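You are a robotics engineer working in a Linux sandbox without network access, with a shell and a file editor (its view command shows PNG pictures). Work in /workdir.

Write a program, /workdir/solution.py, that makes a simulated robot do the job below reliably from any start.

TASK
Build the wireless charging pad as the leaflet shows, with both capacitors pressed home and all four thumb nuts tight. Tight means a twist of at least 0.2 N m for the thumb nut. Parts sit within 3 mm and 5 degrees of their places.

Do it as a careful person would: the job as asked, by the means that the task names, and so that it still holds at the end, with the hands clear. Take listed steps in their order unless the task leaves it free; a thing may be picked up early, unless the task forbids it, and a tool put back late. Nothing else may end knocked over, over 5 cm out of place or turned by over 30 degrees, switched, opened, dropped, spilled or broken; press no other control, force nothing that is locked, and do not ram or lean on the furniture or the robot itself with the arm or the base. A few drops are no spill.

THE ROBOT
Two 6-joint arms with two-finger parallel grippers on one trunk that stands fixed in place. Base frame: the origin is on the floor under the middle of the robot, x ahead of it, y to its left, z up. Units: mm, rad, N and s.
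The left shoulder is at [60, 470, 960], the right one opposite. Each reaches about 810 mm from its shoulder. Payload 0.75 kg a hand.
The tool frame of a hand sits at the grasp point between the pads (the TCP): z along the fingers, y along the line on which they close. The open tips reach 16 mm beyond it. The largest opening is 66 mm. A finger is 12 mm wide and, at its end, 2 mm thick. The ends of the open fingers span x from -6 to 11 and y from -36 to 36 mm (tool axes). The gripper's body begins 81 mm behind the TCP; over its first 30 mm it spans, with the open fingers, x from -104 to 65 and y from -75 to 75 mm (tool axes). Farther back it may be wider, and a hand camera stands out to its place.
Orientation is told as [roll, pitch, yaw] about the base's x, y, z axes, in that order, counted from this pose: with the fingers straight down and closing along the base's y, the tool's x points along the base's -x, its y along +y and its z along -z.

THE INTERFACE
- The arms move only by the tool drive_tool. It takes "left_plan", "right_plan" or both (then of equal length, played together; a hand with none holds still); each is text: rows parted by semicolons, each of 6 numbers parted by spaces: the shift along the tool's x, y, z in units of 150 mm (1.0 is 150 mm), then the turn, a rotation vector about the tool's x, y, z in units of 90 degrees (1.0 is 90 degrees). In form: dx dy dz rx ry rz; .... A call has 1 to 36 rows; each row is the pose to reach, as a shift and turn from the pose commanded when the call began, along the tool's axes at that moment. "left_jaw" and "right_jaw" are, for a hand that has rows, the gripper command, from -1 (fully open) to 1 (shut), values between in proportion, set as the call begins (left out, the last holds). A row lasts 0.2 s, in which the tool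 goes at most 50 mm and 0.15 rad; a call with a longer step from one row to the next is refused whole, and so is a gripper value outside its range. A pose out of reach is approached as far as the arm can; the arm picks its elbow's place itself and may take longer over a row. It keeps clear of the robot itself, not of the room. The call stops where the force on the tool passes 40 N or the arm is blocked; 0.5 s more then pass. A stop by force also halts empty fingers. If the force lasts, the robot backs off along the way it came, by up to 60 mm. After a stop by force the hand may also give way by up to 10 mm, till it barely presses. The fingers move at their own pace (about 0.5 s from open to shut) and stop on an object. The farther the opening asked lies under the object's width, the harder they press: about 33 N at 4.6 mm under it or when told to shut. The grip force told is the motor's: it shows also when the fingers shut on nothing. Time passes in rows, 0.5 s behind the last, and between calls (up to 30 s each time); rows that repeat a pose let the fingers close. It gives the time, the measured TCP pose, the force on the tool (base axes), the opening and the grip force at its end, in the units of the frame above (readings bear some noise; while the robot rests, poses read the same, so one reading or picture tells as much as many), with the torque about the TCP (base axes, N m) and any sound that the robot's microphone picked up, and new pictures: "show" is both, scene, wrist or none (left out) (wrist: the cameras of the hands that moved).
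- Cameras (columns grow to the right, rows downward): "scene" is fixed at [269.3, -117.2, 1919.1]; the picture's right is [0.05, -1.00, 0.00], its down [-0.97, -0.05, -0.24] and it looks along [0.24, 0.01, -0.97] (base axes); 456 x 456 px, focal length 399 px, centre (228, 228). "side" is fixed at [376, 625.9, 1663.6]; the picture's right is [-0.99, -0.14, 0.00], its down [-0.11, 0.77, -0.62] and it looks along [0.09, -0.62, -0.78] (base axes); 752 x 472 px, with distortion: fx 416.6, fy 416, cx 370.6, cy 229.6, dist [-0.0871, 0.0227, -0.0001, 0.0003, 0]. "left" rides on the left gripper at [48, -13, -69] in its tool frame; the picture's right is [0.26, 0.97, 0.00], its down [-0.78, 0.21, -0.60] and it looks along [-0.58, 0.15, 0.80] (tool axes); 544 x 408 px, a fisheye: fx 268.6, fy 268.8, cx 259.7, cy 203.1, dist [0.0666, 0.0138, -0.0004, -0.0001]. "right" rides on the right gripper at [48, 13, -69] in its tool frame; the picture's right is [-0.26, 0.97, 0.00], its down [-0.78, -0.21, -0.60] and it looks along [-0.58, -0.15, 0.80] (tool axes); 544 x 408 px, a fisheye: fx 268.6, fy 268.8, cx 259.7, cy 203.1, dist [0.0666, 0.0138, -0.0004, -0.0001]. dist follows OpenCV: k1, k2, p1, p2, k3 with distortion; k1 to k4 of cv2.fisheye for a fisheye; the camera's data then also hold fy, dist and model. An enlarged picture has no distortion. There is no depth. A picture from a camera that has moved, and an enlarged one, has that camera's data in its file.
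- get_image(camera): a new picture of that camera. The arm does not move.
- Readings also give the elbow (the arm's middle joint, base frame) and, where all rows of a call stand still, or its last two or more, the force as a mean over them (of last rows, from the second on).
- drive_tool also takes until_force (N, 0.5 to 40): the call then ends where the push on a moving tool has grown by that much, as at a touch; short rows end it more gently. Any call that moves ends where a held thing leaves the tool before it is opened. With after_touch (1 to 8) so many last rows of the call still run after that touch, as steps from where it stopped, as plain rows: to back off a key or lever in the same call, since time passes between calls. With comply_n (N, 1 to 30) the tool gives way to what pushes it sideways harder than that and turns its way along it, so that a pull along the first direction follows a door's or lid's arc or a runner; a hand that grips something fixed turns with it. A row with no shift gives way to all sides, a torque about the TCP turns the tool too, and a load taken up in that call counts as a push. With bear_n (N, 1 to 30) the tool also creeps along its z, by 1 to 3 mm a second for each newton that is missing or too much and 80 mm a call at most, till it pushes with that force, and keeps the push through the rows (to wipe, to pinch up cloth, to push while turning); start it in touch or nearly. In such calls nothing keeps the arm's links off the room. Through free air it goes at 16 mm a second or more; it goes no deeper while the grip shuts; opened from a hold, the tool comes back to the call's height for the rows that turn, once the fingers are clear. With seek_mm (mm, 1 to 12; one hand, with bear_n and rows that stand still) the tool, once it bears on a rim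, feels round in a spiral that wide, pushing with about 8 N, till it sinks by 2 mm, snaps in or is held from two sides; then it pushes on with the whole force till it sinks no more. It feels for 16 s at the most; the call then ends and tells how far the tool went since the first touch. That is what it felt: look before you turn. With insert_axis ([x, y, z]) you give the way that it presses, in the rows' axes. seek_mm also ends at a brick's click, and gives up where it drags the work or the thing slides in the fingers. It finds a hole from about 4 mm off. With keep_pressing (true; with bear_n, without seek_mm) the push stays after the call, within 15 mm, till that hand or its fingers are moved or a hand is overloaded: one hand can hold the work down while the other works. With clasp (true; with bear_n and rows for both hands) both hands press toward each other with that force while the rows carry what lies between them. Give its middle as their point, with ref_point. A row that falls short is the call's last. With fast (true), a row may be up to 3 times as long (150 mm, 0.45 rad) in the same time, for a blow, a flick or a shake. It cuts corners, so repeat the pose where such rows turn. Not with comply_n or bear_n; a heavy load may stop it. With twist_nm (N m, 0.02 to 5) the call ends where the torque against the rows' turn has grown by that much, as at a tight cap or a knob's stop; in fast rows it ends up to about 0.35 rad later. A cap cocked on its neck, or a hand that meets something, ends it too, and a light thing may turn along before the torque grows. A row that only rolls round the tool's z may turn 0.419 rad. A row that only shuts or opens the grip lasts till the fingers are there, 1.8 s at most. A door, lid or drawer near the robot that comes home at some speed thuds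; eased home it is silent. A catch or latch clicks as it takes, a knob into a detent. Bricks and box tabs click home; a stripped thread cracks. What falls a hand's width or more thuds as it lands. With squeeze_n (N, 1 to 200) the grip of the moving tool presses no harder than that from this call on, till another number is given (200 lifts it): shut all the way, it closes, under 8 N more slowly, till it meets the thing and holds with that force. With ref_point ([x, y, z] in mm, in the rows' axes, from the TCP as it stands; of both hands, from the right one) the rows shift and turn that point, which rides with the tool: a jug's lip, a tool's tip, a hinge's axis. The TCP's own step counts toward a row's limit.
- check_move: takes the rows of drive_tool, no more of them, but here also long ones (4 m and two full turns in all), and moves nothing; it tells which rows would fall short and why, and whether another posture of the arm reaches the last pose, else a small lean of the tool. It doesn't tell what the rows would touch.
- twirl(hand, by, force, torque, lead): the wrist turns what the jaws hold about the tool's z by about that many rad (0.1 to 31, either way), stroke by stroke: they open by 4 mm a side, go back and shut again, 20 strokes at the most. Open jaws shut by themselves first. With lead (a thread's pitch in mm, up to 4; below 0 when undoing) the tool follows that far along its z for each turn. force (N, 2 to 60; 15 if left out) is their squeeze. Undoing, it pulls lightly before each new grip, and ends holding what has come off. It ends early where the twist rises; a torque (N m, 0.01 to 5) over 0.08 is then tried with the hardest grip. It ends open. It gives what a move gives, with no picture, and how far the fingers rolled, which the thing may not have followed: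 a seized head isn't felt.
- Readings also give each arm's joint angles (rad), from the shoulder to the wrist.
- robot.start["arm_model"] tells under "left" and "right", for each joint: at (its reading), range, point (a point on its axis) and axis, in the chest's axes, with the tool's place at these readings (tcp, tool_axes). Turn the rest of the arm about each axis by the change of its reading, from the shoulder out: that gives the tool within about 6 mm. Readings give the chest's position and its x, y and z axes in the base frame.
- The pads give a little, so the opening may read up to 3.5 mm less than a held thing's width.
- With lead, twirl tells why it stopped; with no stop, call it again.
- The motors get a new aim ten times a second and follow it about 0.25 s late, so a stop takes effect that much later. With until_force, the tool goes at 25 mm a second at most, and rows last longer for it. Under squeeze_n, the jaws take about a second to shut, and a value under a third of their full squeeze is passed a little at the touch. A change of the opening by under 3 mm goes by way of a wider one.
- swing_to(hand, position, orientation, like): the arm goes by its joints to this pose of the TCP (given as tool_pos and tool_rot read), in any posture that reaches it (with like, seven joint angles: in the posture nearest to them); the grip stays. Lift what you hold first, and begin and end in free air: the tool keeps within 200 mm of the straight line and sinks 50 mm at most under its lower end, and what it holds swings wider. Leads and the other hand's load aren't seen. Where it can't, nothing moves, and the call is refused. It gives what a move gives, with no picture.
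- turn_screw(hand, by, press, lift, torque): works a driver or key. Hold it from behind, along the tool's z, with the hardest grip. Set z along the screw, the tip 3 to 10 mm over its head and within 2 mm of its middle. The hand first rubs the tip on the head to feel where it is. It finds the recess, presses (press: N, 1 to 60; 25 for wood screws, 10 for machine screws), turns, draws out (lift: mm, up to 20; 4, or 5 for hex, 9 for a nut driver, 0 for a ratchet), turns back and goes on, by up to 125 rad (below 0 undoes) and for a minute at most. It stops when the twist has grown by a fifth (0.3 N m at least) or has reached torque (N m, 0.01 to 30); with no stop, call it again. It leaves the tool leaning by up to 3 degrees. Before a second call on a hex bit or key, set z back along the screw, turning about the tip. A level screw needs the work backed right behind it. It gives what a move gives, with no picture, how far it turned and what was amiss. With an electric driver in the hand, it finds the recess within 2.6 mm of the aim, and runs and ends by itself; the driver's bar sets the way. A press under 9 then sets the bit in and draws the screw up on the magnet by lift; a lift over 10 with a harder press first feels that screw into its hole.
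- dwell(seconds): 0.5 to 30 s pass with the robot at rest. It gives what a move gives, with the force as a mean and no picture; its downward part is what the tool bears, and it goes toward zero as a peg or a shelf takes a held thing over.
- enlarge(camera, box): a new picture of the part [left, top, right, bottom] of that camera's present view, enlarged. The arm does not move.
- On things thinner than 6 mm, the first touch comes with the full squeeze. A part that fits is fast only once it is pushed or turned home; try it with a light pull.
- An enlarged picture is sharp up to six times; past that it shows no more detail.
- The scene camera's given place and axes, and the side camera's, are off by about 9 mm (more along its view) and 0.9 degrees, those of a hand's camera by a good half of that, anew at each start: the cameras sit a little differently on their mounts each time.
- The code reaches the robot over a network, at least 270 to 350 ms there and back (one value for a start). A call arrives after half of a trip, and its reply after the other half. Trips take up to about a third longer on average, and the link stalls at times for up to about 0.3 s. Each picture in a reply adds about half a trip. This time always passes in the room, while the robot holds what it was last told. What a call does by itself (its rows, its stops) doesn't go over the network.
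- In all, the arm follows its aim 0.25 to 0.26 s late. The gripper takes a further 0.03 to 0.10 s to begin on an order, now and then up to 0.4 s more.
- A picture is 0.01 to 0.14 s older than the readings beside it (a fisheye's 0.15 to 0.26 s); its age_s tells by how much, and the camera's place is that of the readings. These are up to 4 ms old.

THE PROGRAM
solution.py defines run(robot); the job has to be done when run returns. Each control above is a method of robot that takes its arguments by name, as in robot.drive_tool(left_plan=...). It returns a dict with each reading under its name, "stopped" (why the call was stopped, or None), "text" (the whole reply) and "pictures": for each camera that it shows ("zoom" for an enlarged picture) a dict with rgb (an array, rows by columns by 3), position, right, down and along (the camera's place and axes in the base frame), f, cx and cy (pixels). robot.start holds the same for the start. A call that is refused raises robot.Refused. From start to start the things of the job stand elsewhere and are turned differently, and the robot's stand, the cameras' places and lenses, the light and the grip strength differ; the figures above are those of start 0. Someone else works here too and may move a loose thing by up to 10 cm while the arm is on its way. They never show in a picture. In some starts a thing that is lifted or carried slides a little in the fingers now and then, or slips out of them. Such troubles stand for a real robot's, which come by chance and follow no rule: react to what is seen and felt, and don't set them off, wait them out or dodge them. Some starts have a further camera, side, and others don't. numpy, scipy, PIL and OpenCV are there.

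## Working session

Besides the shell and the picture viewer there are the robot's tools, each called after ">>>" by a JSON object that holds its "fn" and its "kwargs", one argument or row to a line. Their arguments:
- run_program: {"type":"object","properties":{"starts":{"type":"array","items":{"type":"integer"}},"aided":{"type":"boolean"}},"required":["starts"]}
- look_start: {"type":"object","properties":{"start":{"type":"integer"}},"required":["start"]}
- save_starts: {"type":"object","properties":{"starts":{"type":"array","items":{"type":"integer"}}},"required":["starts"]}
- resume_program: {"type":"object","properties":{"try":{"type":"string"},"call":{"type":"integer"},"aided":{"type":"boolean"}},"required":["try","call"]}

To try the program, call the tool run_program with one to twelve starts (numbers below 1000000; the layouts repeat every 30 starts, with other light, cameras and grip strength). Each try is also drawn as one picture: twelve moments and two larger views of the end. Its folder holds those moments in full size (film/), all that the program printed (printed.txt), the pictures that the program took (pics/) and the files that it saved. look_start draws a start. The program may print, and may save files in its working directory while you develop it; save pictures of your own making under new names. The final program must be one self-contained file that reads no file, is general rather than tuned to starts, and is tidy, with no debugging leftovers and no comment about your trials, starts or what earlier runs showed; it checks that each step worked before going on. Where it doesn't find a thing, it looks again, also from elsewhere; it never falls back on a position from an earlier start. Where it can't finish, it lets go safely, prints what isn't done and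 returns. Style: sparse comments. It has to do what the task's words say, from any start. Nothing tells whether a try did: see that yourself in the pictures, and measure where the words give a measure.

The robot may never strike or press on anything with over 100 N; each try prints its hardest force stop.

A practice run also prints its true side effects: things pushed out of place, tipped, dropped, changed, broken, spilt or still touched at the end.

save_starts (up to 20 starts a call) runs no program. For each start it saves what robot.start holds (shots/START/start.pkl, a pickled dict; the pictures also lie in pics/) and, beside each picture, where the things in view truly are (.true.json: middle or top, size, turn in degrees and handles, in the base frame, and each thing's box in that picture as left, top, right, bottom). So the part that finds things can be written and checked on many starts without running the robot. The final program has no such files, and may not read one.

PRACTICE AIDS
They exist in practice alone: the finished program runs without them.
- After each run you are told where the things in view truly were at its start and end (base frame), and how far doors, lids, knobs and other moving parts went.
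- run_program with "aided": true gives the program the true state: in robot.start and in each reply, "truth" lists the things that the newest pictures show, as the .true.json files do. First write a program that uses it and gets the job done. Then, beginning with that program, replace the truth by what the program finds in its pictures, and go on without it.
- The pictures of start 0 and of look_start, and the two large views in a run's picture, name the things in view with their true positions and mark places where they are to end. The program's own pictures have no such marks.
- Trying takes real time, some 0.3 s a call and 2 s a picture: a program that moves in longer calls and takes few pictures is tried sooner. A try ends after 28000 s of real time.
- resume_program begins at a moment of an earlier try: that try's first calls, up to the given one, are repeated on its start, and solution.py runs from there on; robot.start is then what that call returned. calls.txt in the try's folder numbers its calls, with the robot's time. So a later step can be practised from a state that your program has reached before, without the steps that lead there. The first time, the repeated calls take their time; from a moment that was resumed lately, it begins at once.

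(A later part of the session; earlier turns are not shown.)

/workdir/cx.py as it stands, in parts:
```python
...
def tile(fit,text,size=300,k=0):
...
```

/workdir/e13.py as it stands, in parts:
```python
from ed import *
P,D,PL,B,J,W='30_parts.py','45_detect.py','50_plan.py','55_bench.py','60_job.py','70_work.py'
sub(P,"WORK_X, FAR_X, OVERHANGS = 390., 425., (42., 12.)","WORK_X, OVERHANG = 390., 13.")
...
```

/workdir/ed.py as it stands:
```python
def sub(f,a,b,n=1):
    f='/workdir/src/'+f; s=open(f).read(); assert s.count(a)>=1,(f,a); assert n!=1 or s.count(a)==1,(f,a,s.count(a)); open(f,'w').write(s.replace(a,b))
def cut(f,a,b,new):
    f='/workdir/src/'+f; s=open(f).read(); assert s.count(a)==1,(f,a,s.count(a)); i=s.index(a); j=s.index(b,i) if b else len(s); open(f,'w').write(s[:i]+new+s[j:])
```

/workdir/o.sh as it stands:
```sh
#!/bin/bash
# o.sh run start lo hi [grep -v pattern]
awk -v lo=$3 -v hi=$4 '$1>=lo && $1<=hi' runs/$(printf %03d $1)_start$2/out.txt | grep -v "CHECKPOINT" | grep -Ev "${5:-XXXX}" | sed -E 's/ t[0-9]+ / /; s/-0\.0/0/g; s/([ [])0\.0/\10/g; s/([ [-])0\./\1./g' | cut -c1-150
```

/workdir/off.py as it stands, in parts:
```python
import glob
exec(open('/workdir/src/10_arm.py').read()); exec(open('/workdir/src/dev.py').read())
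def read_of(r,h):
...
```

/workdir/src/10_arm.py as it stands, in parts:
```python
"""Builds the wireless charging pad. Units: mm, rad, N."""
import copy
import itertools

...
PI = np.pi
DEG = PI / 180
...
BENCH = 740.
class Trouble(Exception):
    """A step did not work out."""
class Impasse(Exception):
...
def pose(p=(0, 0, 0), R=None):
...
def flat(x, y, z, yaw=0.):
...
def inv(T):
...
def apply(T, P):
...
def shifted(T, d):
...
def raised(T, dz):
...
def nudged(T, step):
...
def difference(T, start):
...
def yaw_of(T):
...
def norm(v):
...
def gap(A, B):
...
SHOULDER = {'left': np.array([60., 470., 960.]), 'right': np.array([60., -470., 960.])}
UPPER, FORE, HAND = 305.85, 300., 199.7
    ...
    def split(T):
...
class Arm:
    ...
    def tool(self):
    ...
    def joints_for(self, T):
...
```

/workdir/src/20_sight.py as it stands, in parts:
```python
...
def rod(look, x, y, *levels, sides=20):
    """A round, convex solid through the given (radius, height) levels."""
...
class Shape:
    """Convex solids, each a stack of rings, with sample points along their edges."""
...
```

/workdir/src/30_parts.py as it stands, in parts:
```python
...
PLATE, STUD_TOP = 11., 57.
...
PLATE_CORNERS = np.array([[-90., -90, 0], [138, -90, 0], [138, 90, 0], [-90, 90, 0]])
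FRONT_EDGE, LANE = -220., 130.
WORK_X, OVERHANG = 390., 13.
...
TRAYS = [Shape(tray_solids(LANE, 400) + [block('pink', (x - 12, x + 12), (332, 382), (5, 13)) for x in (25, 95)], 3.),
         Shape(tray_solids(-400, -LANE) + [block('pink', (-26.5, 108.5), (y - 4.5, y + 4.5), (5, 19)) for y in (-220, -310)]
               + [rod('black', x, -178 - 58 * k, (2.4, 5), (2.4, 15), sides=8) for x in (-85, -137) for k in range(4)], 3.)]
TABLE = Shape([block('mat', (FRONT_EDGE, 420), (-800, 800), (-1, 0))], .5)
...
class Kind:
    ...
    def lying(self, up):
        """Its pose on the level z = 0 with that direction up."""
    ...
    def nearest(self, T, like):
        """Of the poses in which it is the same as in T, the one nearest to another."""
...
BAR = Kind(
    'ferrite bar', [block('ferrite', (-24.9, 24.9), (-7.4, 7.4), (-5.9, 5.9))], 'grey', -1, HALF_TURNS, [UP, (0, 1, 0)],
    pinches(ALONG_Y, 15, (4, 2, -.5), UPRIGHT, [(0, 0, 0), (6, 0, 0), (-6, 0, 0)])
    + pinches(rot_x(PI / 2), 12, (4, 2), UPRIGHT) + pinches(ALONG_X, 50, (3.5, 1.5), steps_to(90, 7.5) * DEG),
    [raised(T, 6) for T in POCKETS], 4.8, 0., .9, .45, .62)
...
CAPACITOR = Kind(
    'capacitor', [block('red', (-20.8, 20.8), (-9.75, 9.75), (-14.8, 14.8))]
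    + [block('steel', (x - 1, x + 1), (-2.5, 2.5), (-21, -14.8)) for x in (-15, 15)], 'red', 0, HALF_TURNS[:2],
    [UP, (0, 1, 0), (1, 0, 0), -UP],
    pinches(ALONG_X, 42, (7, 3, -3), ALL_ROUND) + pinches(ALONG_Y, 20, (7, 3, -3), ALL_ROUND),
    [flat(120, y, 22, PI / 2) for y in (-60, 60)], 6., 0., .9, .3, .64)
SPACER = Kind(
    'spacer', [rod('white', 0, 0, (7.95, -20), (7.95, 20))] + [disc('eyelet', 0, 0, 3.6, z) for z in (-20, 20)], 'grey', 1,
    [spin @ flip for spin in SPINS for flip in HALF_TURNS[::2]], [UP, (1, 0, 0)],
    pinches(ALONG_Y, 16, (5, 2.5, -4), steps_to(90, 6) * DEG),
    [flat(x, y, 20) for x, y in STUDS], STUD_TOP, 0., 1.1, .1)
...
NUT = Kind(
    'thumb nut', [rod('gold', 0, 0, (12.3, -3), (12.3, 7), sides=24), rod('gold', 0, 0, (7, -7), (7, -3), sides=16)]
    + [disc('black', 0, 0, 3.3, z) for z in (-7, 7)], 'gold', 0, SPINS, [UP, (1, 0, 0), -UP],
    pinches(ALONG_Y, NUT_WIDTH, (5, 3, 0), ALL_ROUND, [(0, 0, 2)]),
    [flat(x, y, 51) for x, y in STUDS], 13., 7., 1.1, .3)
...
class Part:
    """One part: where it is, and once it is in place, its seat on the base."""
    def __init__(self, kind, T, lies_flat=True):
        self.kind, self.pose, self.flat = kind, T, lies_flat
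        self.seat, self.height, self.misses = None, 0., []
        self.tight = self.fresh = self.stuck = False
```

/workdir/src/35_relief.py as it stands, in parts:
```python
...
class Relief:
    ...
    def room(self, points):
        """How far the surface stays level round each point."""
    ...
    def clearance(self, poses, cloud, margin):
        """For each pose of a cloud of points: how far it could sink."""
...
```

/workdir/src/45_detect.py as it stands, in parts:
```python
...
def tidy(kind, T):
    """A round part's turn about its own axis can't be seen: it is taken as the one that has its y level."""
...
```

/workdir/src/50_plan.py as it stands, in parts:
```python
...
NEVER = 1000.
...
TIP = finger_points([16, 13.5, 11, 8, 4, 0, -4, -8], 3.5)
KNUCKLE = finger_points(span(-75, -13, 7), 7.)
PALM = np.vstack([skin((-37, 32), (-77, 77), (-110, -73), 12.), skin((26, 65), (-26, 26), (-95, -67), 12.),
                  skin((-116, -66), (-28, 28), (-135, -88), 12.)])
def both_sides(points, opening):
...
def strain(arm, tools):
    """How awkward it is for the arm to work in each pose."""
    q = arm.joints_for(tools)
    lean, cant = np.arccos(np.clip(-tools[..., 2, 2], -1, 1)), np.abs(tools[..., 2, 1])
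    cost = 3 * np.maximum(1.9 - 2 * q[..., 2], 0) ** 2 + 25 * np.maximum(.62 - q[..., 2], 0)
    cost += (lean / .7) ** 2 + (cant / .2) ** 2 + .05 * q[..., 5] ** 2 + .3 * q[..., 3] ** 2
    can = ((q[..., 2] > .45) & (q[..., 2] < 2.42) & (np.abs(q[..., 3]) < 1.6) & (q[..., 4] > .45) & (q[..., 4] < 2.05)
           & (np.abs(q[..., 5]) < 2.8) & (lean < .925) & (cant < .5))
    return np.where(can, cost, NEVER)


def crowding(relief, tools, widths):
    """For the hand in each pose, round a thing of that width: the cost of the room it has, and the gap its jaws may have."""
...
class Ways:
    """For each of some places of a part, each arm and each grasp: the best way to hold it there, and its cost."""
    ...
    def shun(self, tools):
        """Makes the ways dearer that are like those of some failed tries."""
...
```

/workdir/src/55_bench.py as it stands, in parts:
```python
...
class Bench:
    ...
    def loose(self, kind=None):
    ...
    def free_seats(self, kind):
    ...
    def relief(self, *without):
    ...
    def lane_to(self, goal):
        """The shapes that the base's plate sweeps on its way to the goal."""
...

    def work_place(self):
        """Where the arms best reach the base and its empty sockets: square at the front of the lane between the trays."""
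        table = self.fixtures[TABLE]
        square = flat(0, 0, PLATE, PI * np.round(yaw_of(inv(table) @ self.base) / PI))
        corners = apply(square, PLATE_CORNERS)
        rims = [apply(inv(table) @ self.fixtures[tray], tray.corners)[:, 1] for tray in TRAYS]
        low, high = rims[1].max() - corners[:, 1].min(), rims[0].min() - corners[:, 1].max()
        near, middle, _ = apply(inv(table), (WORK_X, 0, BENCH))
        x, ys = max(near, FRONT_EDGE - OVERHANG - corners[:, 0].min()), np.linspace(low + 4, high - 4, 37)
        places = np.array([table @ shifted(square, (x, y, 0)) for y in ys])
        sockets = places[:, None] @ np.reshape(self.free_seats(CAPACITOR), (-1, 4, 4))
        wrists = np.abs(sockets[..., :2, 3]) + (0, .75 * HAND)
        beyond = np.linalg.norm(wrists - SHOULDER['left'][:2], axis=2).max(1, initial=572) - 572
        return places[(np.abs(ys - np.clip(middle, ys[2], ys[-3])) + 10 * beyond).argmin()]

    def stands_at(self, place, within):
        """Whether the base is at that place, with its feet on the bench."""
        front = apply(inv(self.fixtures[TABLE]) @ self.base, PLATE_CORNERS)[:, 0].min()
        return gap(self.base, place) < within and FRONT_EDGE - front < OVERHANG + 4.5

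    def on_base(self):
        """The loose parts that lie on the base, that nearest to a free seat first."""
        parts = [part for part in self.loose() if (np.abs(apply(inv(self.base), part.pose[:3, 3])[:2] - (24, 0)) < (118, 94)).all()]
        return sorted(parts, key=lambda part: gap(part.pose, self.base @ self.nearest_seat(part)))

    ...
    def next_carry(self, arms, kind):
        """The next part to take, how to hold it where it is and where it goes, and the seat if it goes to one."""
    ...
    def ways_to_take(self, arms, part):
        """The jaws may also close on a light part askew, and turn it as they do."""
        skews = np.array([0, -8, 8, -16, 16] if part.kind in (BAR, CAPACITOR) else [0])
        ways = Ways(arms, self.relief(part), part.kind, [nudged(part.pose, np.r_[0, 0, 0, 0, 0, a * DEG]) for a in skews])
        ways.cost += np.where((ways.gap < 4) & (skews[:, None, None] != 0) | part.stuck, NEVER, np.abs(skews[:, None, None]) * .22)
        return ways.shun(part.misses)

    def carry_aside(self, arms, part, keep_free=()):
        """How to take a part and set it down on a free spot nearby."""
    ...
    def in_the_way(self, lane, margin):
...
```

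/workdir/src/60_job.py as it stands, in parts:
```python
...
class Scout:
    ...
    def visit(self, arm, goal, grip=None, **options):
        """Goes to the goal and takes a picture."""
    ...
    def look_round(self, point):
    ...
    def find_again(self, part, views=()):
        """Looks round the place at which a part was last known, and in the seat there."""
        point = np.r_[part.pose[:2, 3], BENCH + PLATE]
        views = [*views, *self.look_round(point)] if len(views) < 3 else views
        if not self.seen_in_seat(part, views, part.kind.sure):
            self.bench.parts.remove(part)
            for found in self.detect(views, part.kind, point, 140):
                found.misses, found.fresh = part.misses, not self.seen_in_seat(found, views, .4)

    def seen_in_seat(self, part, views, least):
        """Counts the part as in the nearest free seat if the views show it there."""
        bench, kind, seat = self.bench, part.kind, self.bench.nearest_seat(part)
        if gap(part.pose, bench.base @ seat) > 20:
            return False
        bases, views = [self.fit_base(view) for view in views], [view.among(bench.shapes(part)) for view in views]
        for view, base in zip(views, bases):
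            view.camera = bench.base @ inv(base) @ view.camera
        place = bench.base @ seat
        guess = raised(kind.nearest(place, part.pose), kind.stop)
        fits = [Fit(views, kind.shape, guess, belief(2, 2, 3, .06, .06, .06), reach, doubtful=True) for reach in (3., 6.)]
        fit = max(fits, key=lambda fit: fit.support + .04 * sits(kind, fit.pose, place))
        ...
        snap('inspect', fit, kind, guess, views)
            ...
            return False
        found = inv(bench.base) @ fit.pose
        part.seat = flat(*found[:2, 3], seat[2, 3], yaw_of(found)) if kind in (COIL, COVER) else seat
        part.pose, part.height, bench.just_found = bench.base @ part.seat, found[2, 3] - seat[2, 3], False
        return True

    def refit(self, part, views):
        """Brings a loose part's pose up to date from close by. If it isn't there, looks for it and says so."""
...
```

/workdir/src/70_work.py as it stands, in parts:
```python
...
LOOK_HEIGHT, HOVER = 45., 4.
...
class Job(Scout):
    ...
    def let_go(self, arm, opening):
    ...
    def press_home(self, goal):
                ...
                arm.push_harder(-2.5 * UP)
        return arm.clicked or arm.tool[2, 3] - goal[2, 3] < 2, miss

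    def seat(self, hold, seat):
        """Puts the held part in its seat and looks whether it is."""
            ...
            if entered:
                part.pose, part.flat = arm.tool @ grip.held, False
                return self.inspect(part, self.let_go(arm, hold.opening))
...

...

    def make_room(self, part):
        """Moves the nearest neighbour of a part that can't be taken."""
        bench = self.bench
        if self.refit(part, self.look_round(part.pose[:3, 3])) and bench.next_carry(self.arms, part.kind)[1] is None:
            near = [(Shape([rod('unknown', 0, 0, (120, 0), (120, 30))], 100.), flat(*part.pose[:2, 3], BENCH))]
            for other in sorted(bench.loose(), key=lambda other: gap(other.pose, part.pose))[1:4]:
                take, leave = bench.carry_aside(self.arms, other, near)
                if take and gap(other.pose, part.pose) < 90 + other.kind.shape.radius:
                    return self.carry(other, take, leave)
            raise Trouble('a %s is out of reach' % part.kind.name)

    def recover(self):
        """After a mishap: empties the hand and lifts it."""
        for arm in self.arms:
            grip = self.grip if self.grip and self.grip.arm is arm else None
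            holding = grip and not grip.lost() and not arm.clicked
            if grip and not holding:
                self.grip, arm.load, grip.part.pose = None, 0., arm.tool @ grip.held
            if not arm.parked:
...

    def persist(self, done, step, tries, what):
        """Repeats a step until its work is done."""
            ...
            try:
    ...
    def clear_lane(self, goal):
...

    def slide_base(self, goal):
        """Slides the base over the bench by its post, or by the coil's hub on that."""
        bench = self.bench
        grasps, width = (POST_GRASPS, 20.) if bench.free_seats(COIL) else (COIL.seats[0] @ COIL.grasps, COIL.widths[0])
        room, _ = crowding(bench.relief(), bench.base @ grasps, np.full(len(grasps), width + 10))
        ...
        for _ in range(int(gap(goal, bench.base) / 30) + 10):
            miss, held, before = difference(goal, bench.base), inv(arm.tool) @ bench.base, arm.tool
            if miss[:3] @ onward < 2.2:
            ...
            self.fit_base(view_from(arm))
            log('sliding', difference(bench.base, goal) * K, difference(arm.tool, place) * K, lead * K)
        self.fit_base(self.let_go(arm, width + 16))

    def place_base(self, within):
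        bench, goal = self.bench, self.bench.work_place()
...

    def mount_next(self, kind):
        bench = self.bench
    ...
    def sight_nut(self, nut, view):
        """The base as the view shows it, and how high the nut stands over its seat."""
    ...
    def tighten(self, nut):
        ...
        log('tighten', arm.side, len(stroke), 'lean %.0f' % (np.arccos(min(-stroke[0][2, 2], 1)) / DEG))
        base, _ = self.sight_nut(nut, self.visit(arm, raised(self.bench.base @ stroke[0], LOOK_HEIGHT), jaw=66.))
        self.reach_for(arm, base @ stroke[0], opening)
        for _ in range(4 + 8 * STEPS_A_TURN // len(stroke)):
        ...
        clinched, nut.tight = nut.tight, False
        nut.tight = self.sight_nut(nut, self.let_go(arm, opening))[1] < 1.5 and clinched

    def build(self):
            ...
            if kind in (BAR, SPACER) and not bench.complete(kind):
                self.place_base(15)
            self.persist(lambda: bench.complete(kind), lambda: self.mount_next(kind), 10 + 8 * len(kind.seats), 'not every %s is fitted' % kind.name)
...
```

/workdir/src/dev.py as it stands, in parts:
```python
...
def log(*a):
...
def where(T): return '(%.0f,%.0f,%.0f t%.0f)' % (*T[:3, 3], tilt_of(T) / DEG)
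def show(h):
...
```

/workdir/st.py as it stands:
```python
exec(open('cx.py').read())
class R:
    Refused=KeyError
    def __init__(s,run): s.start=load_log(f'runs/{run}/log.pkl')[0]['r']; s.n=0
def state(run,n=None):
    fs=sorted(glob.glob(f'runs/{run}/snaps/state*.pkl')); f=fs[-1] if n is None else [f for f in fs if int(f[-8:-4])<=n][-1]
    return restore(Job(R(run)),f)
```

```bash
cd /workdir && cat > /tmp/p2.py <<'EOF'
from ed import *
sub('30_parts.py', "self.tight = self.fresh = self.stuck = False", "self.tight = self.latched = self.fresh = self.stuck = False")
sub('70_work.py', "        return arm.clicked or arm.tool[2, 3] - goal[2, 3] < 2, miss", "        return arm.clicked, miss")
sub('70_work.py', "part.pose, part.flat = arm.tool @ grip.held, False", "part.pose, part.flat, part.latched = arm.tool @ grip.held, False, arm.clicked")
sub('70_work.py', "self.grip, arm.load, grip.part.pose = None, 0., arm.tool @ grip.held", "self.grip, arm.load, grip.part.pose, grip.part.latched = None, 0., arm.tool @ grip.held, arm.clicked")
sub('60_job.py', """                found.misses, found.fresh = part.misses, not self.seen_in_seat(found, views, .4)""",
"""                found.misses, found.latched = part.misses, part.latched
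                found.fresh = not self.seen_in_seat(found, views, .4)""")
sub('60_job.py', """        found = inv(bench.base) @ fit.pose
""", """        if kind is CAPACITOR and not part.latched:
            part.pose, part.flat = fit.pose, False
            return True
        found = inv(bench.base) @ fit.pose
""")
sub('60_job.py', '''"""Counts the part as in the nearest free seat if the views show it there."""''', '''"""Whether the views show the part in the nearest free seat. It then counts as fitted; a capacitor only if it has clicked."""''')
EOF
PYTHONPATH=. python3 /tmp/p2.py; ./o.sh 27 64 760 830 'base|home'; ./o.sh 27 65 570 620 'base|home'; ./o.sh 27 76 600 630 'base|home'
```

```text
760 held .85/0.86 187 px .3  [.1 0 -.2 -.2 -.2 -.5] w 23.4
760 lined up [-.6 .3] [.4 -.6 15.0 -.1 .2 -.2]
761 lower 8.50 [.2 .3 9.9 -.1 .1 -.1] [.3 -.9 1.7]
762 lower 5.50 [.3 .7 6.8 -.3 -.1 -.1] [.9 -1.5 2.0]
763 held .86/0.86 187 px .3  [.1 0 -.3 -.2 .6 -.5] w 23.4
763 in [.4 .2 6.3 -.4 -.1 -.1]
767 inspect thumb nut .82 412 [.5 .3 6.7 -.1 .2 0]
767 tighten left 41 lean 0
769 nut .64 199 seen 6.02 expected 6.75
772 reached [.2 1.1 .3 .1 -.1 -.1]
773 spun 41 [.3 1.0 1.2 0 0 .2] g 9
774 nut .48 198 seen 5.46 expected 5.77
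775 spun 41 [.8 .9 1.6 0 -.1 .5] g 8
776 nut .52 198 seen 4.62 expected 4.93
777 spun 41 [-.9 1.0 0 .4 .4 .1] g 7
778 nut .43 198 seen 3.80 expected 4.10
779 spun 41 [-.9 1.1 .3 0 .3 .1] g 7
780 nut .48 198 seen 3.14 expected 3.27
781 spun 41 [.1 1.0 .8 0 .1 .4] g 8
782 nut .44 198 seen 2.42 expected 2.43
783 spun 41 [-.2 1.1 .4 -.2 0 .3] g 9
784 nut .48 196 seen 1.17 expected 1.60
785 spun 41 [.1 1.0 .3 .1 .1 .4] g 8
786 nut .49 197 seen .46 expected .77
787 spun 24 [.7 .9 1.4 0 .1 .6] g 10
788 nut .46 198 seen .28 expected .29
789 shut 23.40 of 24.70 25.00
796 clinch 8 32 25 17 21 31 25 19 tight g 26 [.3 1.5 -.1 .1 -.3 .6]
799 nut .87 204 seen 1.78 expected 00
799 tighten left 41 lean 0
800 nut .59 198 seen 03 expected .10
802 reached [-1.7 -.2 -.2 0 0 0]
803 shut 23.90 of 24.70 24.70
809 clinch 8 31 22 14 14 25 14 tight g 24 [.2 1.1 .8 -.3 -.2 .4]
812 nut .83 204 seen 1.76 expected 00
812 tighten left 41 lean 0
813 nut .70 198 seen .10 expected .10
815 reached [-.5 -.5 -.9 -.2 .1 0]
816 shut 23.90 of 24.70 25.10
822 clinch 8 34 22 14 13 25 17 tight g 25 [-.5 -.2 -.1 -.2 0 .3]
825 nut .84 200 seen 1.82 expected 00
825 tighten left 41 lean 0
826 nut .61 198 seen -.13 expected .10
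829 reached [0 -1.1 -.1 .1 0 .3]
830 shut 23.90 of 24.70 25.60
570 spun 18 [1.8 0 .8 0 .1 .3] g 6
571 nut .56 198 seen .13 expected .28
572 shut 23.80 of 24.70 24.20
579 clinch 8 30 30 19 13 23 31 25 tight g 24 [.6 .1 .1 .1 .1 .5]
582 nut .84 199 seen 1.97 expected 00
582 tighten left 41 lean 0
583 nut .61 200 seen -.23 expected .10
585 reached [1.1 .2 0 -.1 -.1 0]
586 shut 24.00 of 24.70 23.80
594 clinch 10 15 23 15 19 30 27 18 19 tight g 24 [-.2 -.4 .5 -.1 .1 .4]
597 nut .75 199 seen 1.66 expected 00
597 tighten left 41 lean 0
598 nut .63 201 seen -.43 expected .10
601 reached [.6 1.3 -.8 .1 -.2 0]
602 shut 24.00 of 24.70 24.10
614 clinch 16 14 20 16 9 25 21 19 32 21 14 12 28 tight g 24 [1.2 .4 .4 0 .2 .8]
617 nut .67 200 seen 1.17 expected 00
618 END
600 nut .56 204 seen -.23 expected .43
601 shut 23.20 of 24.70 32.60
613 clinch 17 9 8 8 14 21 36 37 37 31 23 34 35 tight g 32 [1.2 0 .2 -.3 -.1 .8]
616 nut .78 200 seen 1.54 expected 00
616 tighten left 41 lean 0
617 nut .64 204 seen -.79 expected .10
619 reached [.1 .2 -1.8 .2 .1 .1]
620 shut 23.20 of 24.70 31.40
627 clinch 8 23 14 29 38 31 16 30 tight g 32 [-.2 -.2 -.3 .1 .2 .8]
630 nut .69 202 seen .53 expected 00
```

```bash
cd /workdir && python3 sn.py 250 6 27_64:790-830nut 27_65:575-618nut 27_76:610-630nut
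```

```text
(no output)
```

View /workdir/v/a.png

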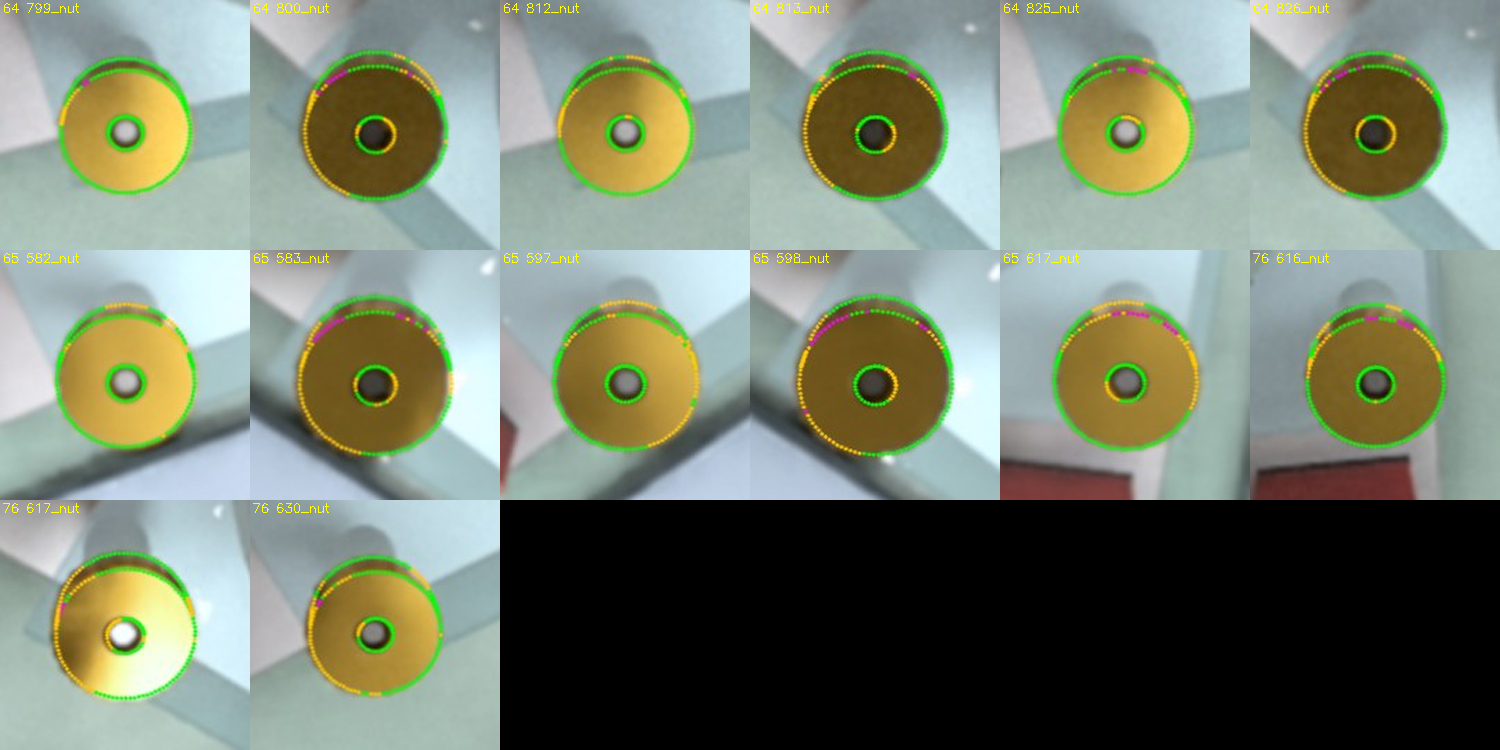

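```bash
cd /workdir && cat > w3.py <<'EOF'
exec(open('st.py').read())
job=state('027_start60',180); b=job.bench; arm=job.arms[0]
for p in b.parts: p.__dict__.setdefault('stuck',False)
p=b.loose(BAR)[0]; print(where(p.pose), yaw_of(p.pose)/DEG, where(b.fixtures[TABLE]))
tools=(p.pose@BAR.turns[:,None]@BAR.grasps[None]).reshape(-1,4,4); w=np.tile(BAR.widths,4)
ok=tools[:,2,2]<-.55; tools,w=tools[ok],w[ok]
q=arm.joints_for(tools); s=strain(arm,tools); rel=b.relief(p); room,g=crowding(rel,tools,w)
for k in np.argsort(-q[:,2])[:12]:
    print(w[k],'lean %.0f cant %.2f'%(np.arccos(-tools[k,2,2])/DEG,tools[k,2,1]),q[k],s[k],room[k],'palm',rel.clearance(tools[k:k+1],PALM,8),'kn',rel.clearance(tools[k:k+1],both_sides(KNUCKLE,60),4),'tip',rel.clearance(tools[k:k+1],both_sides(TIP,60),1))
EOF
OMP_NUM_THREADS=1 python3 w3.py
```

```text
(781,389,746 t0) 97.60847188986675 (594,-63,740 t0)
50 lean 53 cant 0.00 [-0.16 -0.2   0.72  0.95  0.28  1.92] 1000.0 1000.0 palm [-62.61] kn [4.14] tip [0.52]
50 lean 53 cant 0.00 [-0.16 -0.19  0.7   0.93  0.29  1.94] 1000.0 1000.0 palm [-63.83] kn [2.92] tip [-0.69]
50 lean 53 cant -0.00 [-0.16 -0.2   0.69  0.88  0.3  -1.14] 1000.0 1000.0 palm [-23.35] kn [5.81] tip [0.44]
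50 lean 53 cant -0.00 [-0.16 -0.19  0.67  0.86  0.3  -1.12] 1000.0 1000.0 palm [-18.9] kn [4.59] tip [-0.77]
50 lean 45 cant 0.00 [-0.15 -0.17  0.57  0.44  0.44  2.43] 1000.0 1000.0 palm [-42.2] kn [11.02] tip [0.82]
50 lean 45 cant 0.00 [-0.15 -0.16  0.55  0.44  0.45  2.44] 1000.0 1000.0 palm [-43.62] kn [9.61] tip [-0.59]
50 lean 45 cant -0.00 [-0.15 -0.15  0.52  0.41  0.47 -0.67] 6.085324997079133 1000.0 palm [-2.54] kn [13.41] tip [0.75]
50 lean 45 cant -0.00 [-0.15 -0.14  0.5   0.4   0.48 -0.66] 6.781912342606042 1000.0 palm [-3.95] kn [11.99] tip [-0.66]
50 lean 38 cant 0.00 [-0.14 -0.07  0.3   0.21  0.71  2.67] 1000.0 1000.0 palm [-21.59] kn [17.63] tip [1.21]
50 lean 38 cant 0.00 [-0.14 -0.05  0.27  0.21  0.72  2.68] 1000.0 1000.0 palm [-23.18] kn [16.04] tip [-0.38]
50 lean 38 cant -0.00 [-0.14  0.    0.14  0.18  0.8  -0.44] 1000.0 0.0 palm [12.14] kn [19.68] tip [1.14]
50 lean 38 cant -0.00 [-0.14  0.05  0.05  0.17  0.84 -0.42] 1000.0 1000.0 palm [10.55] kn [19.11] tip [-0.44]
```

View /workdir/start0/pics/000_scene.png

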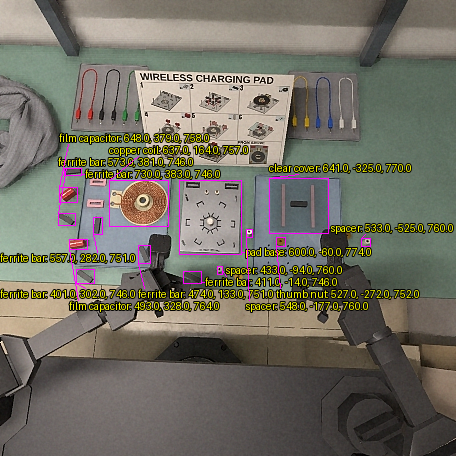

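```bash
cd /workdir && cat > /tmp/p3.py <<'EOF'
from ed import *
cut('55_bench.py', "    def work_place(self):", "    def on_base(self):", '''    def work_place(self):
        """Where the arms best reach the base and its empty sockets: square at the front of the lane between the trays."""
        table = self.fixtures[TABLE]
        yaw = yaw_of(inv(table) @ self.base)
        square = flat(0, 0, PLATE, PI * np.round(yaw / PI))
        sides, front = apply(square, PLATE_CORNERS)[:, 1], apply(flat(0, 0, 0, yaw), PLATE_CORNERS)[:, 0].min()
        rims = [apply(inv(table) @ self.fixtures[tray], tray.corners)[:, 1] for tray in TRAYS]
        near, middle, _ = apply(inv(table), (WORK_X, 0, BENCH))
        ys = np.linspace(rims[1].max() - sides.min() + 4, rims[0].min() - sides.max() - 4, 37)
        places = np.array([table @ shifted(square, (max(near, FRONT_EDGE - OVERHANG - front), y, 0)) for y in ys])
        sockets = places[:, None] @ np.reshape(self.free_seats(CAPACITOR), (-1, 4, 4))
        wrists = np.abs(sockets[..., :2, 3]) + (0, .75 * HAND)
        beyond = np.linalg.norm(wrists - SHOULDER['left'][:2], axis=2).max(1, initial=572) - 572
        return places[(np.abs(ys - np.clip(middle, ys[2], ys[-3])) + 10 * beyond).argmin()]

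    def base_placed(self, within):
        """Whether the base is at the work place, with its feet on the bench."""
        front = apply(inv(self.fixtures[TABLE]) @ self.base, PLATE_CORNERS)[:, 0].min()
        return gap(self.base, self.work_place()) < within and FRONT_EDGE - front < OVERHANG + 4.5

''')
sub('70_work.py', '''    def slide_base(self, goal):
        """Slides the base over the bench by its post, or by the coil's hub on that."""
        bench = self.bench
''', '''    def slide_base(self):
        """Slides the base to the work place by its post, or by the coil's hub on that."""
        bench, goal = self.bench, self.bench.work_place()
''')
sub('70_work.py', "miss, held, before = difference(goal, bench.base), inv(arm.tool) @ bench.base, arm.tool", "miss, held, before = difference(bench.work_place(), bench.base), inv(arm.tool) @ bench.base, arm.tool")
sub('70_work.py', "log('sliding', difference(bench.base, goal) * K,", "log('sliding', difference(bench.base, bench.work_place()) * K,")
cut('70_work.py', "    def place_base(self, within):", "    def mount_next", '''    def place_base(self):
        """Brings the base within easy reach, as far as that can be done."""
        bench, goal = self.bench, self.bench.work_place()
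        if not bench.base_placed(15):
            with contextlib.suppress(Impasse):
                self.persist(lambda: not bench.in_the_way(bench.lane_to(goal), 6), lambda: self.clear_lane(goal), 20)
                self.persist(lambda: bench.base_placed(7), self.slide_base, 5)

''')
sub('70_work.py', "def persist(self, done, step, tries, what):", "def persist(self, done, step, tries, what=''):")
sub('70_work.py', "self.place_base(15)", "self.place_base()")
sub('10_arm.py', "import copy\n", "import contextlib\nimport copy\n")
cut('70_work.py', "    def make_room(self, part):", "    def recover(self):", '''    def make_room(self, part):
        """Moves a neighbour of a part that can't be taken: one that alone bars the way, or else the nearest."""
        def urgency(other):
            return Ways(self.arms, bench.relief(part, other), part.kind, [part.pose]).cost.min() >= NEVER, gap(other.pose, part.pose)

        bench = self.bench
        if self.refit(part, self.look_round(part.pose[:3, 3])) and bench.next_carry(self.arms, part.kind)[1] is None:
            near = [(Shape([rod('unknown', 0, 0, (140, 0), (140, 30))], 100.), flat(*part.pose[:2, 3], BENCH))]
            for other in sorted((other for other in bench.in_the_way(near, 0) if other is not part), key=urgency):
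                take, leave = bench.carry_aside(self.arms, other, near)
                if take:
                    return self.carry(other, take, leave)
            raise Trouble('a %s is out of reach' % part.kind.name)

''')
sub('70_work.py', '''        base, _ = self.sight_nut(nut, self.visit(arm, raised(self.bench.base @ stroke[0], LOOK_HEIGHT), jaw=66.))
''', '''        over = raised(self.bench.base @ stroke[0], LOOK_HEIGHT)
        base, _ = self.sight_nut(nut, self.visit(arm, over, jaw=66.))
''')
sub('70_work.py', '''        nut.tight = self.sight_nut(nut, self.let_go(arm, opening))[1] < 1.5 and clinched
''', '''        _, height = self.sight_nut(nut, self.let_go(arm, opening))
        nut.tight = clinched and (height < 1.5 or self.sight_nut(nut, self.visit(arm, over))[1] < 1.5)
''')
sub('50_plan.py', "(q[..., 2] > .45) & (q[..., 2] < 2.42)", "(q[..., 2] > .41) & (q[..., 2] < 2.42)")
sub('50_plan.py', "+ 25 * np.maximum(.62 - q[..., 2], 0)", "+ 25 * np.maximum(.62 - q[..., 2], 0) + 10 * (q[..., 2] < .45)")
EOF
PYTHONPATH=. python3 /tmp/p3.py
cat > w4.py <<'EOF'
exec(open('st.py').read())
job=state('027_start60',180); b=job.bench; arm=job.arms[0]
for p in b.parts: p.__dict__.setdefault('stuck',False)
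part=b.loose(BAR)[0]
job.refit=lambda *a:True; job.look_round=lambda *a:[]
def carry(o,take,leave,seat=None): print(o.kind.name,show(take),'->',show(leave)); o.pose=leave.part
job.carry=carry
t=time.time(); job.make_room(part); print(time.time()-t)
r=b.next_carry(job.arms,BAR); print(r[1] and (show(r[1]),show(r[2])))
for run in ('027_start89','027_start75'):
    job=state(run); b=job.bench; print(where(b.base),where(b.work_place()),b.base_placed(7))
EOF
OMP_NUM_THREADS=1 python3 w4.py
```

```text
capacitor l(646,377,761 t0) w20 l15 q0.82 g9 -> l(606,435,761 t0) w20 l15 q1.22 g9
1.6787993907928467
('l(781,389,746 t0) w50 l45 q0.52 g8', 'l(450,411,746 t0) w50 l45 q1.06 g8')
(405,58,751 t0) (410,58,751 t0) False
(399,61,751 t0) (404,62,751 t0) False
```

```bash
cd /workdir && for s in 81 63 68; do echo == $s; n=$(grep "held thing left" runs/027_start$s/out.txt | head -1 | cut -d' ' -f1); ./o.sh 27 $s $((n-6)) $((n+8)) 'base|home'; done; echo == 70; ./o.sh 27 70 228 260 'base|home'; echo == 76;  ./o.sh 27 76 138 155 'base|home'
```

```text
== 81
578 spun 41 [.6 .4 1.5 .3 0 .4] g 5
579 nut .73 204 seen 2.85 expected 2.83
580 spun 41 [-.1 1.2 1.1 .3 -.1 .1] g 6
581 nut .71 204 seen 2.01 expected 2.00
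582 spun 41 [1.8 .4 .8 -.3 -.4 .1] g 7
583 nut .69 204 seen 1.09 expected 1.17
584 TROUBLE stopped in row 23 (left hand): the held thing left the tool; the commanded pose is now the measured one
587 tighten left 41 lean 0
589 nut .83 204 seen 1.26 expected .32
591 reached [-.6 -.5 .2 .1 0 -.2]
592 shut 23.90 of 24.70 23.70
== 63
178 refit ferrite bar .87 130 True [-.8 -.1 0 0 0 -.2] 
178 routes ferrite bar [5.9 2.2]
178 carry ferrite bar l(321,256,751 t0) w15 l24 q1.79 g9 -> l(387,-69,757 t0) w15 l24 q0.74 g9 seat
179 refit ferrite bar .84 169 True [-.3 -.2 -.1 0 -.1 .6] 
181 reached [-1.7 .4 -.5 -.1 .6 -.1]
182 shut 14.00 of 15 33.10
182 held .84/0.42 136 px 2.0 NEW [-.8 .3 .2 0 -.9 .4] w 14.0
182 skew [.6 1.0] [.6 .3 .5 .5 -.8 0]
184 TROUBLE stopped in row 9 (left hand): the held thing left the tool; the commanded pose is now the measured one
190 found ferrite bar .80/1.50 (347,245,751 t0)
190 routes ferrite bar [5.9 2.2]
190 carry ferrite bar l(347,245,751 t0) w15 l24 q1.58 g9 -> l(387,-69,757 t0) w15 l24 q0.74 g9 seat
191 refit ferrite bar .81 169 True [-.6 -.2 -.2 0 -.1 -.1] 
== 68
159 inspect ferrite bar .86 319 [0 -.1 .1 -1.2 -1.4 .1]
159 routes ferrite bar [1.2 3.2]
159 carry ferrite bar l(486,426,746 t0) w15 l12 q1.36 g9 -> l(429,27,757 t0) w15 l12 q0.69 g9 seat
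160 refit ferrite bar .84 140 True [-.5 -.1 .1 0 -.1 -.1] 
162 reached [-1.3 .5 -.1 .1 .1 .2]
163 shut 14.00 of 15 21.80
163 held .81/0.54 136 px 4.0 NEW [-1.5 .2 .4 .1 -2.5 .2] w 14.0
163 skew [.9 2.3] [-.1 -.2 .9 -.9 2.1 .2]
164 TROUBLE stopped in row 7 (left hand): the held thing left the tool; the commanded pose is now the measured one
170 found ferrite bar .88/1.53 (483,428,746 t0)
170 routes ferrite bar [3.2 1.2]
170 carry ferrite bar l(483,428,746 t0) w15 l12 q1.37 g9 -> l(429,27,757 t0) w15 l12 q0.69 g9 seat
171 refit ferrite bar .87 140 True [-.2 0 .1 0 -.1 -.3] 
== 70
229 refit capacitor .57 357 False [2.7 1.5 -1.3 .2 2.9 -1.7] 08
232 found capacitor .70/1.46 (787,497,761 t0)
232 routes capacitor [19.5]
232 carry capacitor l(787,497,761 t0) w42 l53 q0.56 g9 -> l(353,-151,761 t0) w42 l52 q0.79 g9 stop
233 refit capacitor .69 177 True [1.2 -1.5 -.1 .1 -.1 1.5] .13
237 reached [1.4 0 -1.1 0 -.1 -.1]
238 shut 44.20 of 42 33.30
238 TROUBLE the jaws did not close on what was meant
240 routes capacitor [20.3]
240 carry capacitor l(788,495,761 t0) w42 l53 q0.58 g9 -> l(353,-151,761 t0) w42 l52 q0.79 g9 stop
241 refit capacitor .72 177 True [.6 1.3 -.3 .1 -.1 .5] .10
245 reached [1.2 1.1 -2.1 .1 -.1 .2]
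246 shut 44.20 of 42 32.90
246 TROUBLE the jaws did not close on what was meant
248 routes capacitor [21.7]
248 carry capacitor l(789,496,760 t0) w42 l53 q0.59 g9 -> l(353,-151,761 t0) w42 l52 q0.79 g9 stop
249 refit capacitor .90 161 True [.8 1.7 -.4 -.1 -.3 .4] .17
251 reached [-.1 .1 -1.1 .2 .1 .1]
252 shut 41.10 of 42 33.50
252 held .81/0.30 174 px 4.5 NEW [-3.7 -.1 3.5 .4 2.1 -.2] w 41.1
252 skew [-1.2 -1.9] [1.4 -.4 -.1 -.6 -1.7 0]
255 held .78/0.71 174 px .9  [.6 -.1 -.4 .2 .6 0] w 41.1
257 down [-.8 .4 .1 0 .1 -.1]
260 refit capacitor .84 226 True [-1.7 .4 -.6 0 -.1 -4.3] .17
260 routes capacitor [4.4]
260 carry capacitor r(351,-150,760 t0) w20 l30 q0.96 g9 -> r(523,-15,773 t0) w20 l30 q0.62 g9 seat
== 76
139 refit ferrite bar .81 219 True [.5 -.2 0 0 -.1 0] 
143 reached [-1.6 1.5 -.6 .3 .1 .3]
144 shut 00 of 15 25.30
144 TROUBLE the jaws did not close on what was meant
146 routes ferrite bar [5.3 1.7]
146 carry ferrite bar l(396,418,751 t0) w15 l6 q1.98 g2 -> l(394,7,757 t0) w15 l6 q0.82 g9 seat
147 refit ferrite bar .14 169 True [-7.6 -6.2 0 0 0 2.4] 
150 found ferrite bar .87/1.62 (415,362,751 t0)
150 routes ferrite bar [5.4 .2]
150 carry ferrite bar l(415,362,751 t0) w15 l0 q1.83 g9 -> l(352,30,757 t0) w15 l0 q1.02 g9 seat
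151 refit ferrite bar .79 230 True [.3 0 0 .1 .1 0] 
153 reached [-.9 .7 .4 .1 .2 -.2]
154 shut 14.10 of 15 31.40
154 held .84/0.69 154 px 1.2 NEW [-.3 -.1 -.4 -.1 .5 -.3] w 14.1
154 skew [-.3 -.5] [.1 -.1 -.3 -.5 0 0]
```

```bash
cd /workdir && cat > /tmp/p4.py <<'EOF'
from ed import *
cut('55_bench.py', "        skews = np.array([0, -8, 8, -16, 16]", "        return ways.shun(part.misses)", '''        skews = np.array([0, -8, 8, -16, 16, -24, 24, -32, 32] if part.kind in (BAR, CAPACITOR) else [0])
        ways = Ways(arms, self.relief(part), part.kind, [nudged(part.pose, np.r_[0, 0, 0, 0, 0, a * DEG]) for a in skews])
        skews, by_the_ends = np.abs(skews)[:, None, None], ways.widths > 30
        cannot = (ways.gap < skews / 4) | by_the_ends & (skews > 16) | part.stuck
        ways.cost += np.where(cannot, NEVER, skews * (.22 + .3 * by_the_ends) + 15 * (skews > 16))
''')
EOF
PYTHONPATH=. python3 /tmp/p4.py
cat > w5.py <<'EOF'
exec(open('st.py').read())
job=state('027_start70',240); b=job.bench; b.parts=[]
for kind,ups in ((BAR,[0,1]),(CAPACITOR,[0,1,2]),(SPACER,[0,1]),(NUT,[0])):
  for u in ups:
    for R_ in (700,715,729):
        out=[]
        for yaw in range(0,180,15):
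            p=Part(kind,tidy(kind,flat(60+R_,500,740,yaw*DEG)@kind.lying(kind.rests[u])))
            b.parts=[p]; c=b.ways_to_take(job.arms,p).cost.min(); out.append('--' if c>=NEVER else '%2.0f'%c)
        print(kind.name,u,R_,*out)
EOF
time OMP_NUM_THREADS=1 python3 w5.py
```

```text
ferrite bar 0 700  2  2  3  6  3  2  2  3  3  6  3  2
ferrite bar 0 715  2  2  4  9  7  3  8  3  9 10  5  3
ferrite bar 0 729  5  7  7 23 12 11  6  8 16 25  7  4
ferrite bar 1 700  3  2  4  8  3  2  2  2  3  7  4  2
ferrite bar 1 715  3  5  5 10  7  3  8  2  8 17  6  3
ferrite bar 1 729  9 11 10 28 12 11  6  8 16 28 10  7
capacitor 0 700  2  2  2  5  3  2  2  2  2  6  3  2
capacitor 0 715  4  2  3  7  5  2  6  2  3  8  5  2
capacitor 0 729  4  5  5 10  9  6  4  6  7 15  7  5
capacitor 1 700 -- -- -- 10  3  2  2  2  3 10 -- --
capacitor 1 715 -- -- -- 14  6  3  6  2  7 15 -- --
capacitor 1 729 -- -- -- -- 10  8  6  6 14 -- -- --
capacitor 2 700  2  2  2  5 11 29 -- -- 25  6  3  2
capacitor 2 715  4  2  3  7 25 -- -- -- 26  8  5  2
capacitor 2 729  4  5  5 10 28 -- -- -- 42 25  7  5
spacer 0 700  2  2  2  2  2  2  2  2  2  2  2  2
spacer 0 715  2  2  2  2  2  2  2  2  2  2  2  2
spacer 0 729  4  4  4  4  4  4  4  4  4  4  4  4
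spacer 1 700  2  2  2  4 -- -- -- -- --  5  3  2
spacer 1 715  2  3  4  7 -- -- -- -- -- 11  4  2
spacer 1 729  7  5  8 -- -- -- -- -- -- --  6  5
thumb nut 0 700  2  2  2  2  2  2  2  2  2  2  2  2
thumb nut 0 715  2  2  2  2  2  2  2  2  2  2  2  2
thumb nut 0 729  5  5  5  5  5  5  5  5  5  5  5  5
real	0m16.209s
user	0m14.784s
sys	0m1.416s
```

```bash
cd /workdir && cat > w6.py <<'EOF'
import glob,re,sys
for f in sorted(glob.glob('runs/%s_start*/out.txt'%sys.argv[1])):
    L=[l for l in open(f).read().split('\n') if l]; out=[]; cur=None
    for l in L:
        w=l.split()
        if w[2] in('carry','tighten','slide','END'):
            if cur: cur['dt']=int(w[1][1:])-cur['t']; out.append(cur)
            cur=dict(t=int(w[1][1:]),k=(w[3][:3] if w[2]=='carry' else w[2][:3].upper())+('.' if l.endswith('stop') else ''),n=w[0],tries=0,last='',x='')
        elif cur:
            if w[2]=='lined' and cur['last'] in('lower','press'): cur['tries']+=1
            if w[2] in('lined','lower','press'): cur['last']=w[2]
            if w[2]=='TROUBLE': cur['x']+='!'
            if w[2]=='found': cur['x']+='?'
    print(f.split('/')[1][9:],' '.join('%s%s%s'%(c['k'],c['x'],('@%s:%ds/%d'%(c['n'],c['dt'],c['tries']) if c['tries'] or c['x'] or c['dt']>(200 if c['k']=='TIG' else 80) else '')) for c in out))
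EOF
python3 w6.py 027
```

```text
60 spa. fer. SLI fer fer fer fer fer.!@139:24s/0 fer.?@146:23s/0 fer!!!!!!!!!!!!!!!!!!!!!!!!!!!!!!!!!!!!!!!!!!!!!!!!!!!@150:1247s/1
63 thu. SLI fer@55:74s/1 fer fer fer fer@127:170s/5 fer!?@178:37s/0 fer@190:63s/1 fer coi cap cap.?@268:20s/0 cap. cap spa spa spa@347:83s/4 spa cov thu TIG thu TIG thu TIG@549:203s/0 thu@602:69s/2 TIG
64 fer. fer. SLI fer?@71:18s/0 fer fer@91:72s/2 fer fer fer fer coi cap cap SLI spa spa spa spa@313:82s/2 cov thu@366:57s/1 TIG thu TIG@453:394s/0 TIG thu@681:67s/1 TIG thu. thu TIG TIG TIG TIG TIG TIG TIG TIG TIG
65 spa. fer. SLI fer fer fer?@100:20s/0 fer fer fer fer coi cap cap.?@218:27s/0 cap. cap spa spa@278:74s/2 spa spa spa@327:78s/4 cov cov thu TIG thu thu TIG thu thu TIG thu@527:66s/2 TIG TIG TIG
68 thu. spa. fer. fer. SLI fer fer fer fer@139:63s/1 fer!?@159:35s/0 fer@170:60s/1 fer coi@209:68s/2 cap cap. cap spa@286:77s/1 spa spa spa cov thu TIG thu TIG thu TIG thu TIG
70 thu. thu. spa. fer. SLI fer fer fer@122:50s/1 fer fer@154:48s/1 fer@171:68s/1 coi cap cap.?@227:25s/0 cap.!@232:26s/0 cap.!@240:23s/0 cap. cap spa spa spa spa cov thu TIG thu TIG thu TIG@507:220s/0 thu@578:56s/2 TIG
75 thu. fer. SLI SLI SLI SLI SLI SLI
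76 spa. spa. SLI fer@68:66s/1 fer fer fer fer!@137:31s/0 fer?@146:22s/0 fer@150:83s/2 fer. fer@187:58s/1 coi cap cap spa spa spa spa cov thu@372:53s/1 TIG thu@422:60s/2 TIG@443:226s/0 thu TIG thu@561:61s/2 TIG TIG
81 thu. fer. SLI fer fer@87:62s/2 fer@108:69s/1 fer@130:71s/1 fer. fer fer. fer. fer@210:54s/1 coi cap@246:70s/1 cap. cap spa spa@323:66s/1 spa@348:70s/1 spa cov thu@412:55s/1 TIG thu TIG@477:230s/0 thu@547:53s/1 TIG!@565:105s/0 TIG thu@603:78s/1 TIG@627:220s/0
83 thu. spa. fer. SLI fer@81:88s/1 fer@107:66s/1 fer@128:106s/4 fer@163:170s/5 fer@213:138s/5 fer. fer@268:71s/1 fer. fer fer. fer@332:58s/1 coi@351:106s/3 cap cap spa@428:66s/1 spa spa spa cov thu@532:74s/2 TIG thu TIG thu TIG thu@698:82s/3 TIG@727:211s/0
87 thu. fer. SLI fer fer fer fer fer@131:91s/2 fer coi cap cap spa spa spa spa@297:71s/1 cov thu TIG thu TIG thu TIG thu TIG
89 thu. thu. thu. SLI SLI SLI SLI SLI SLI
```

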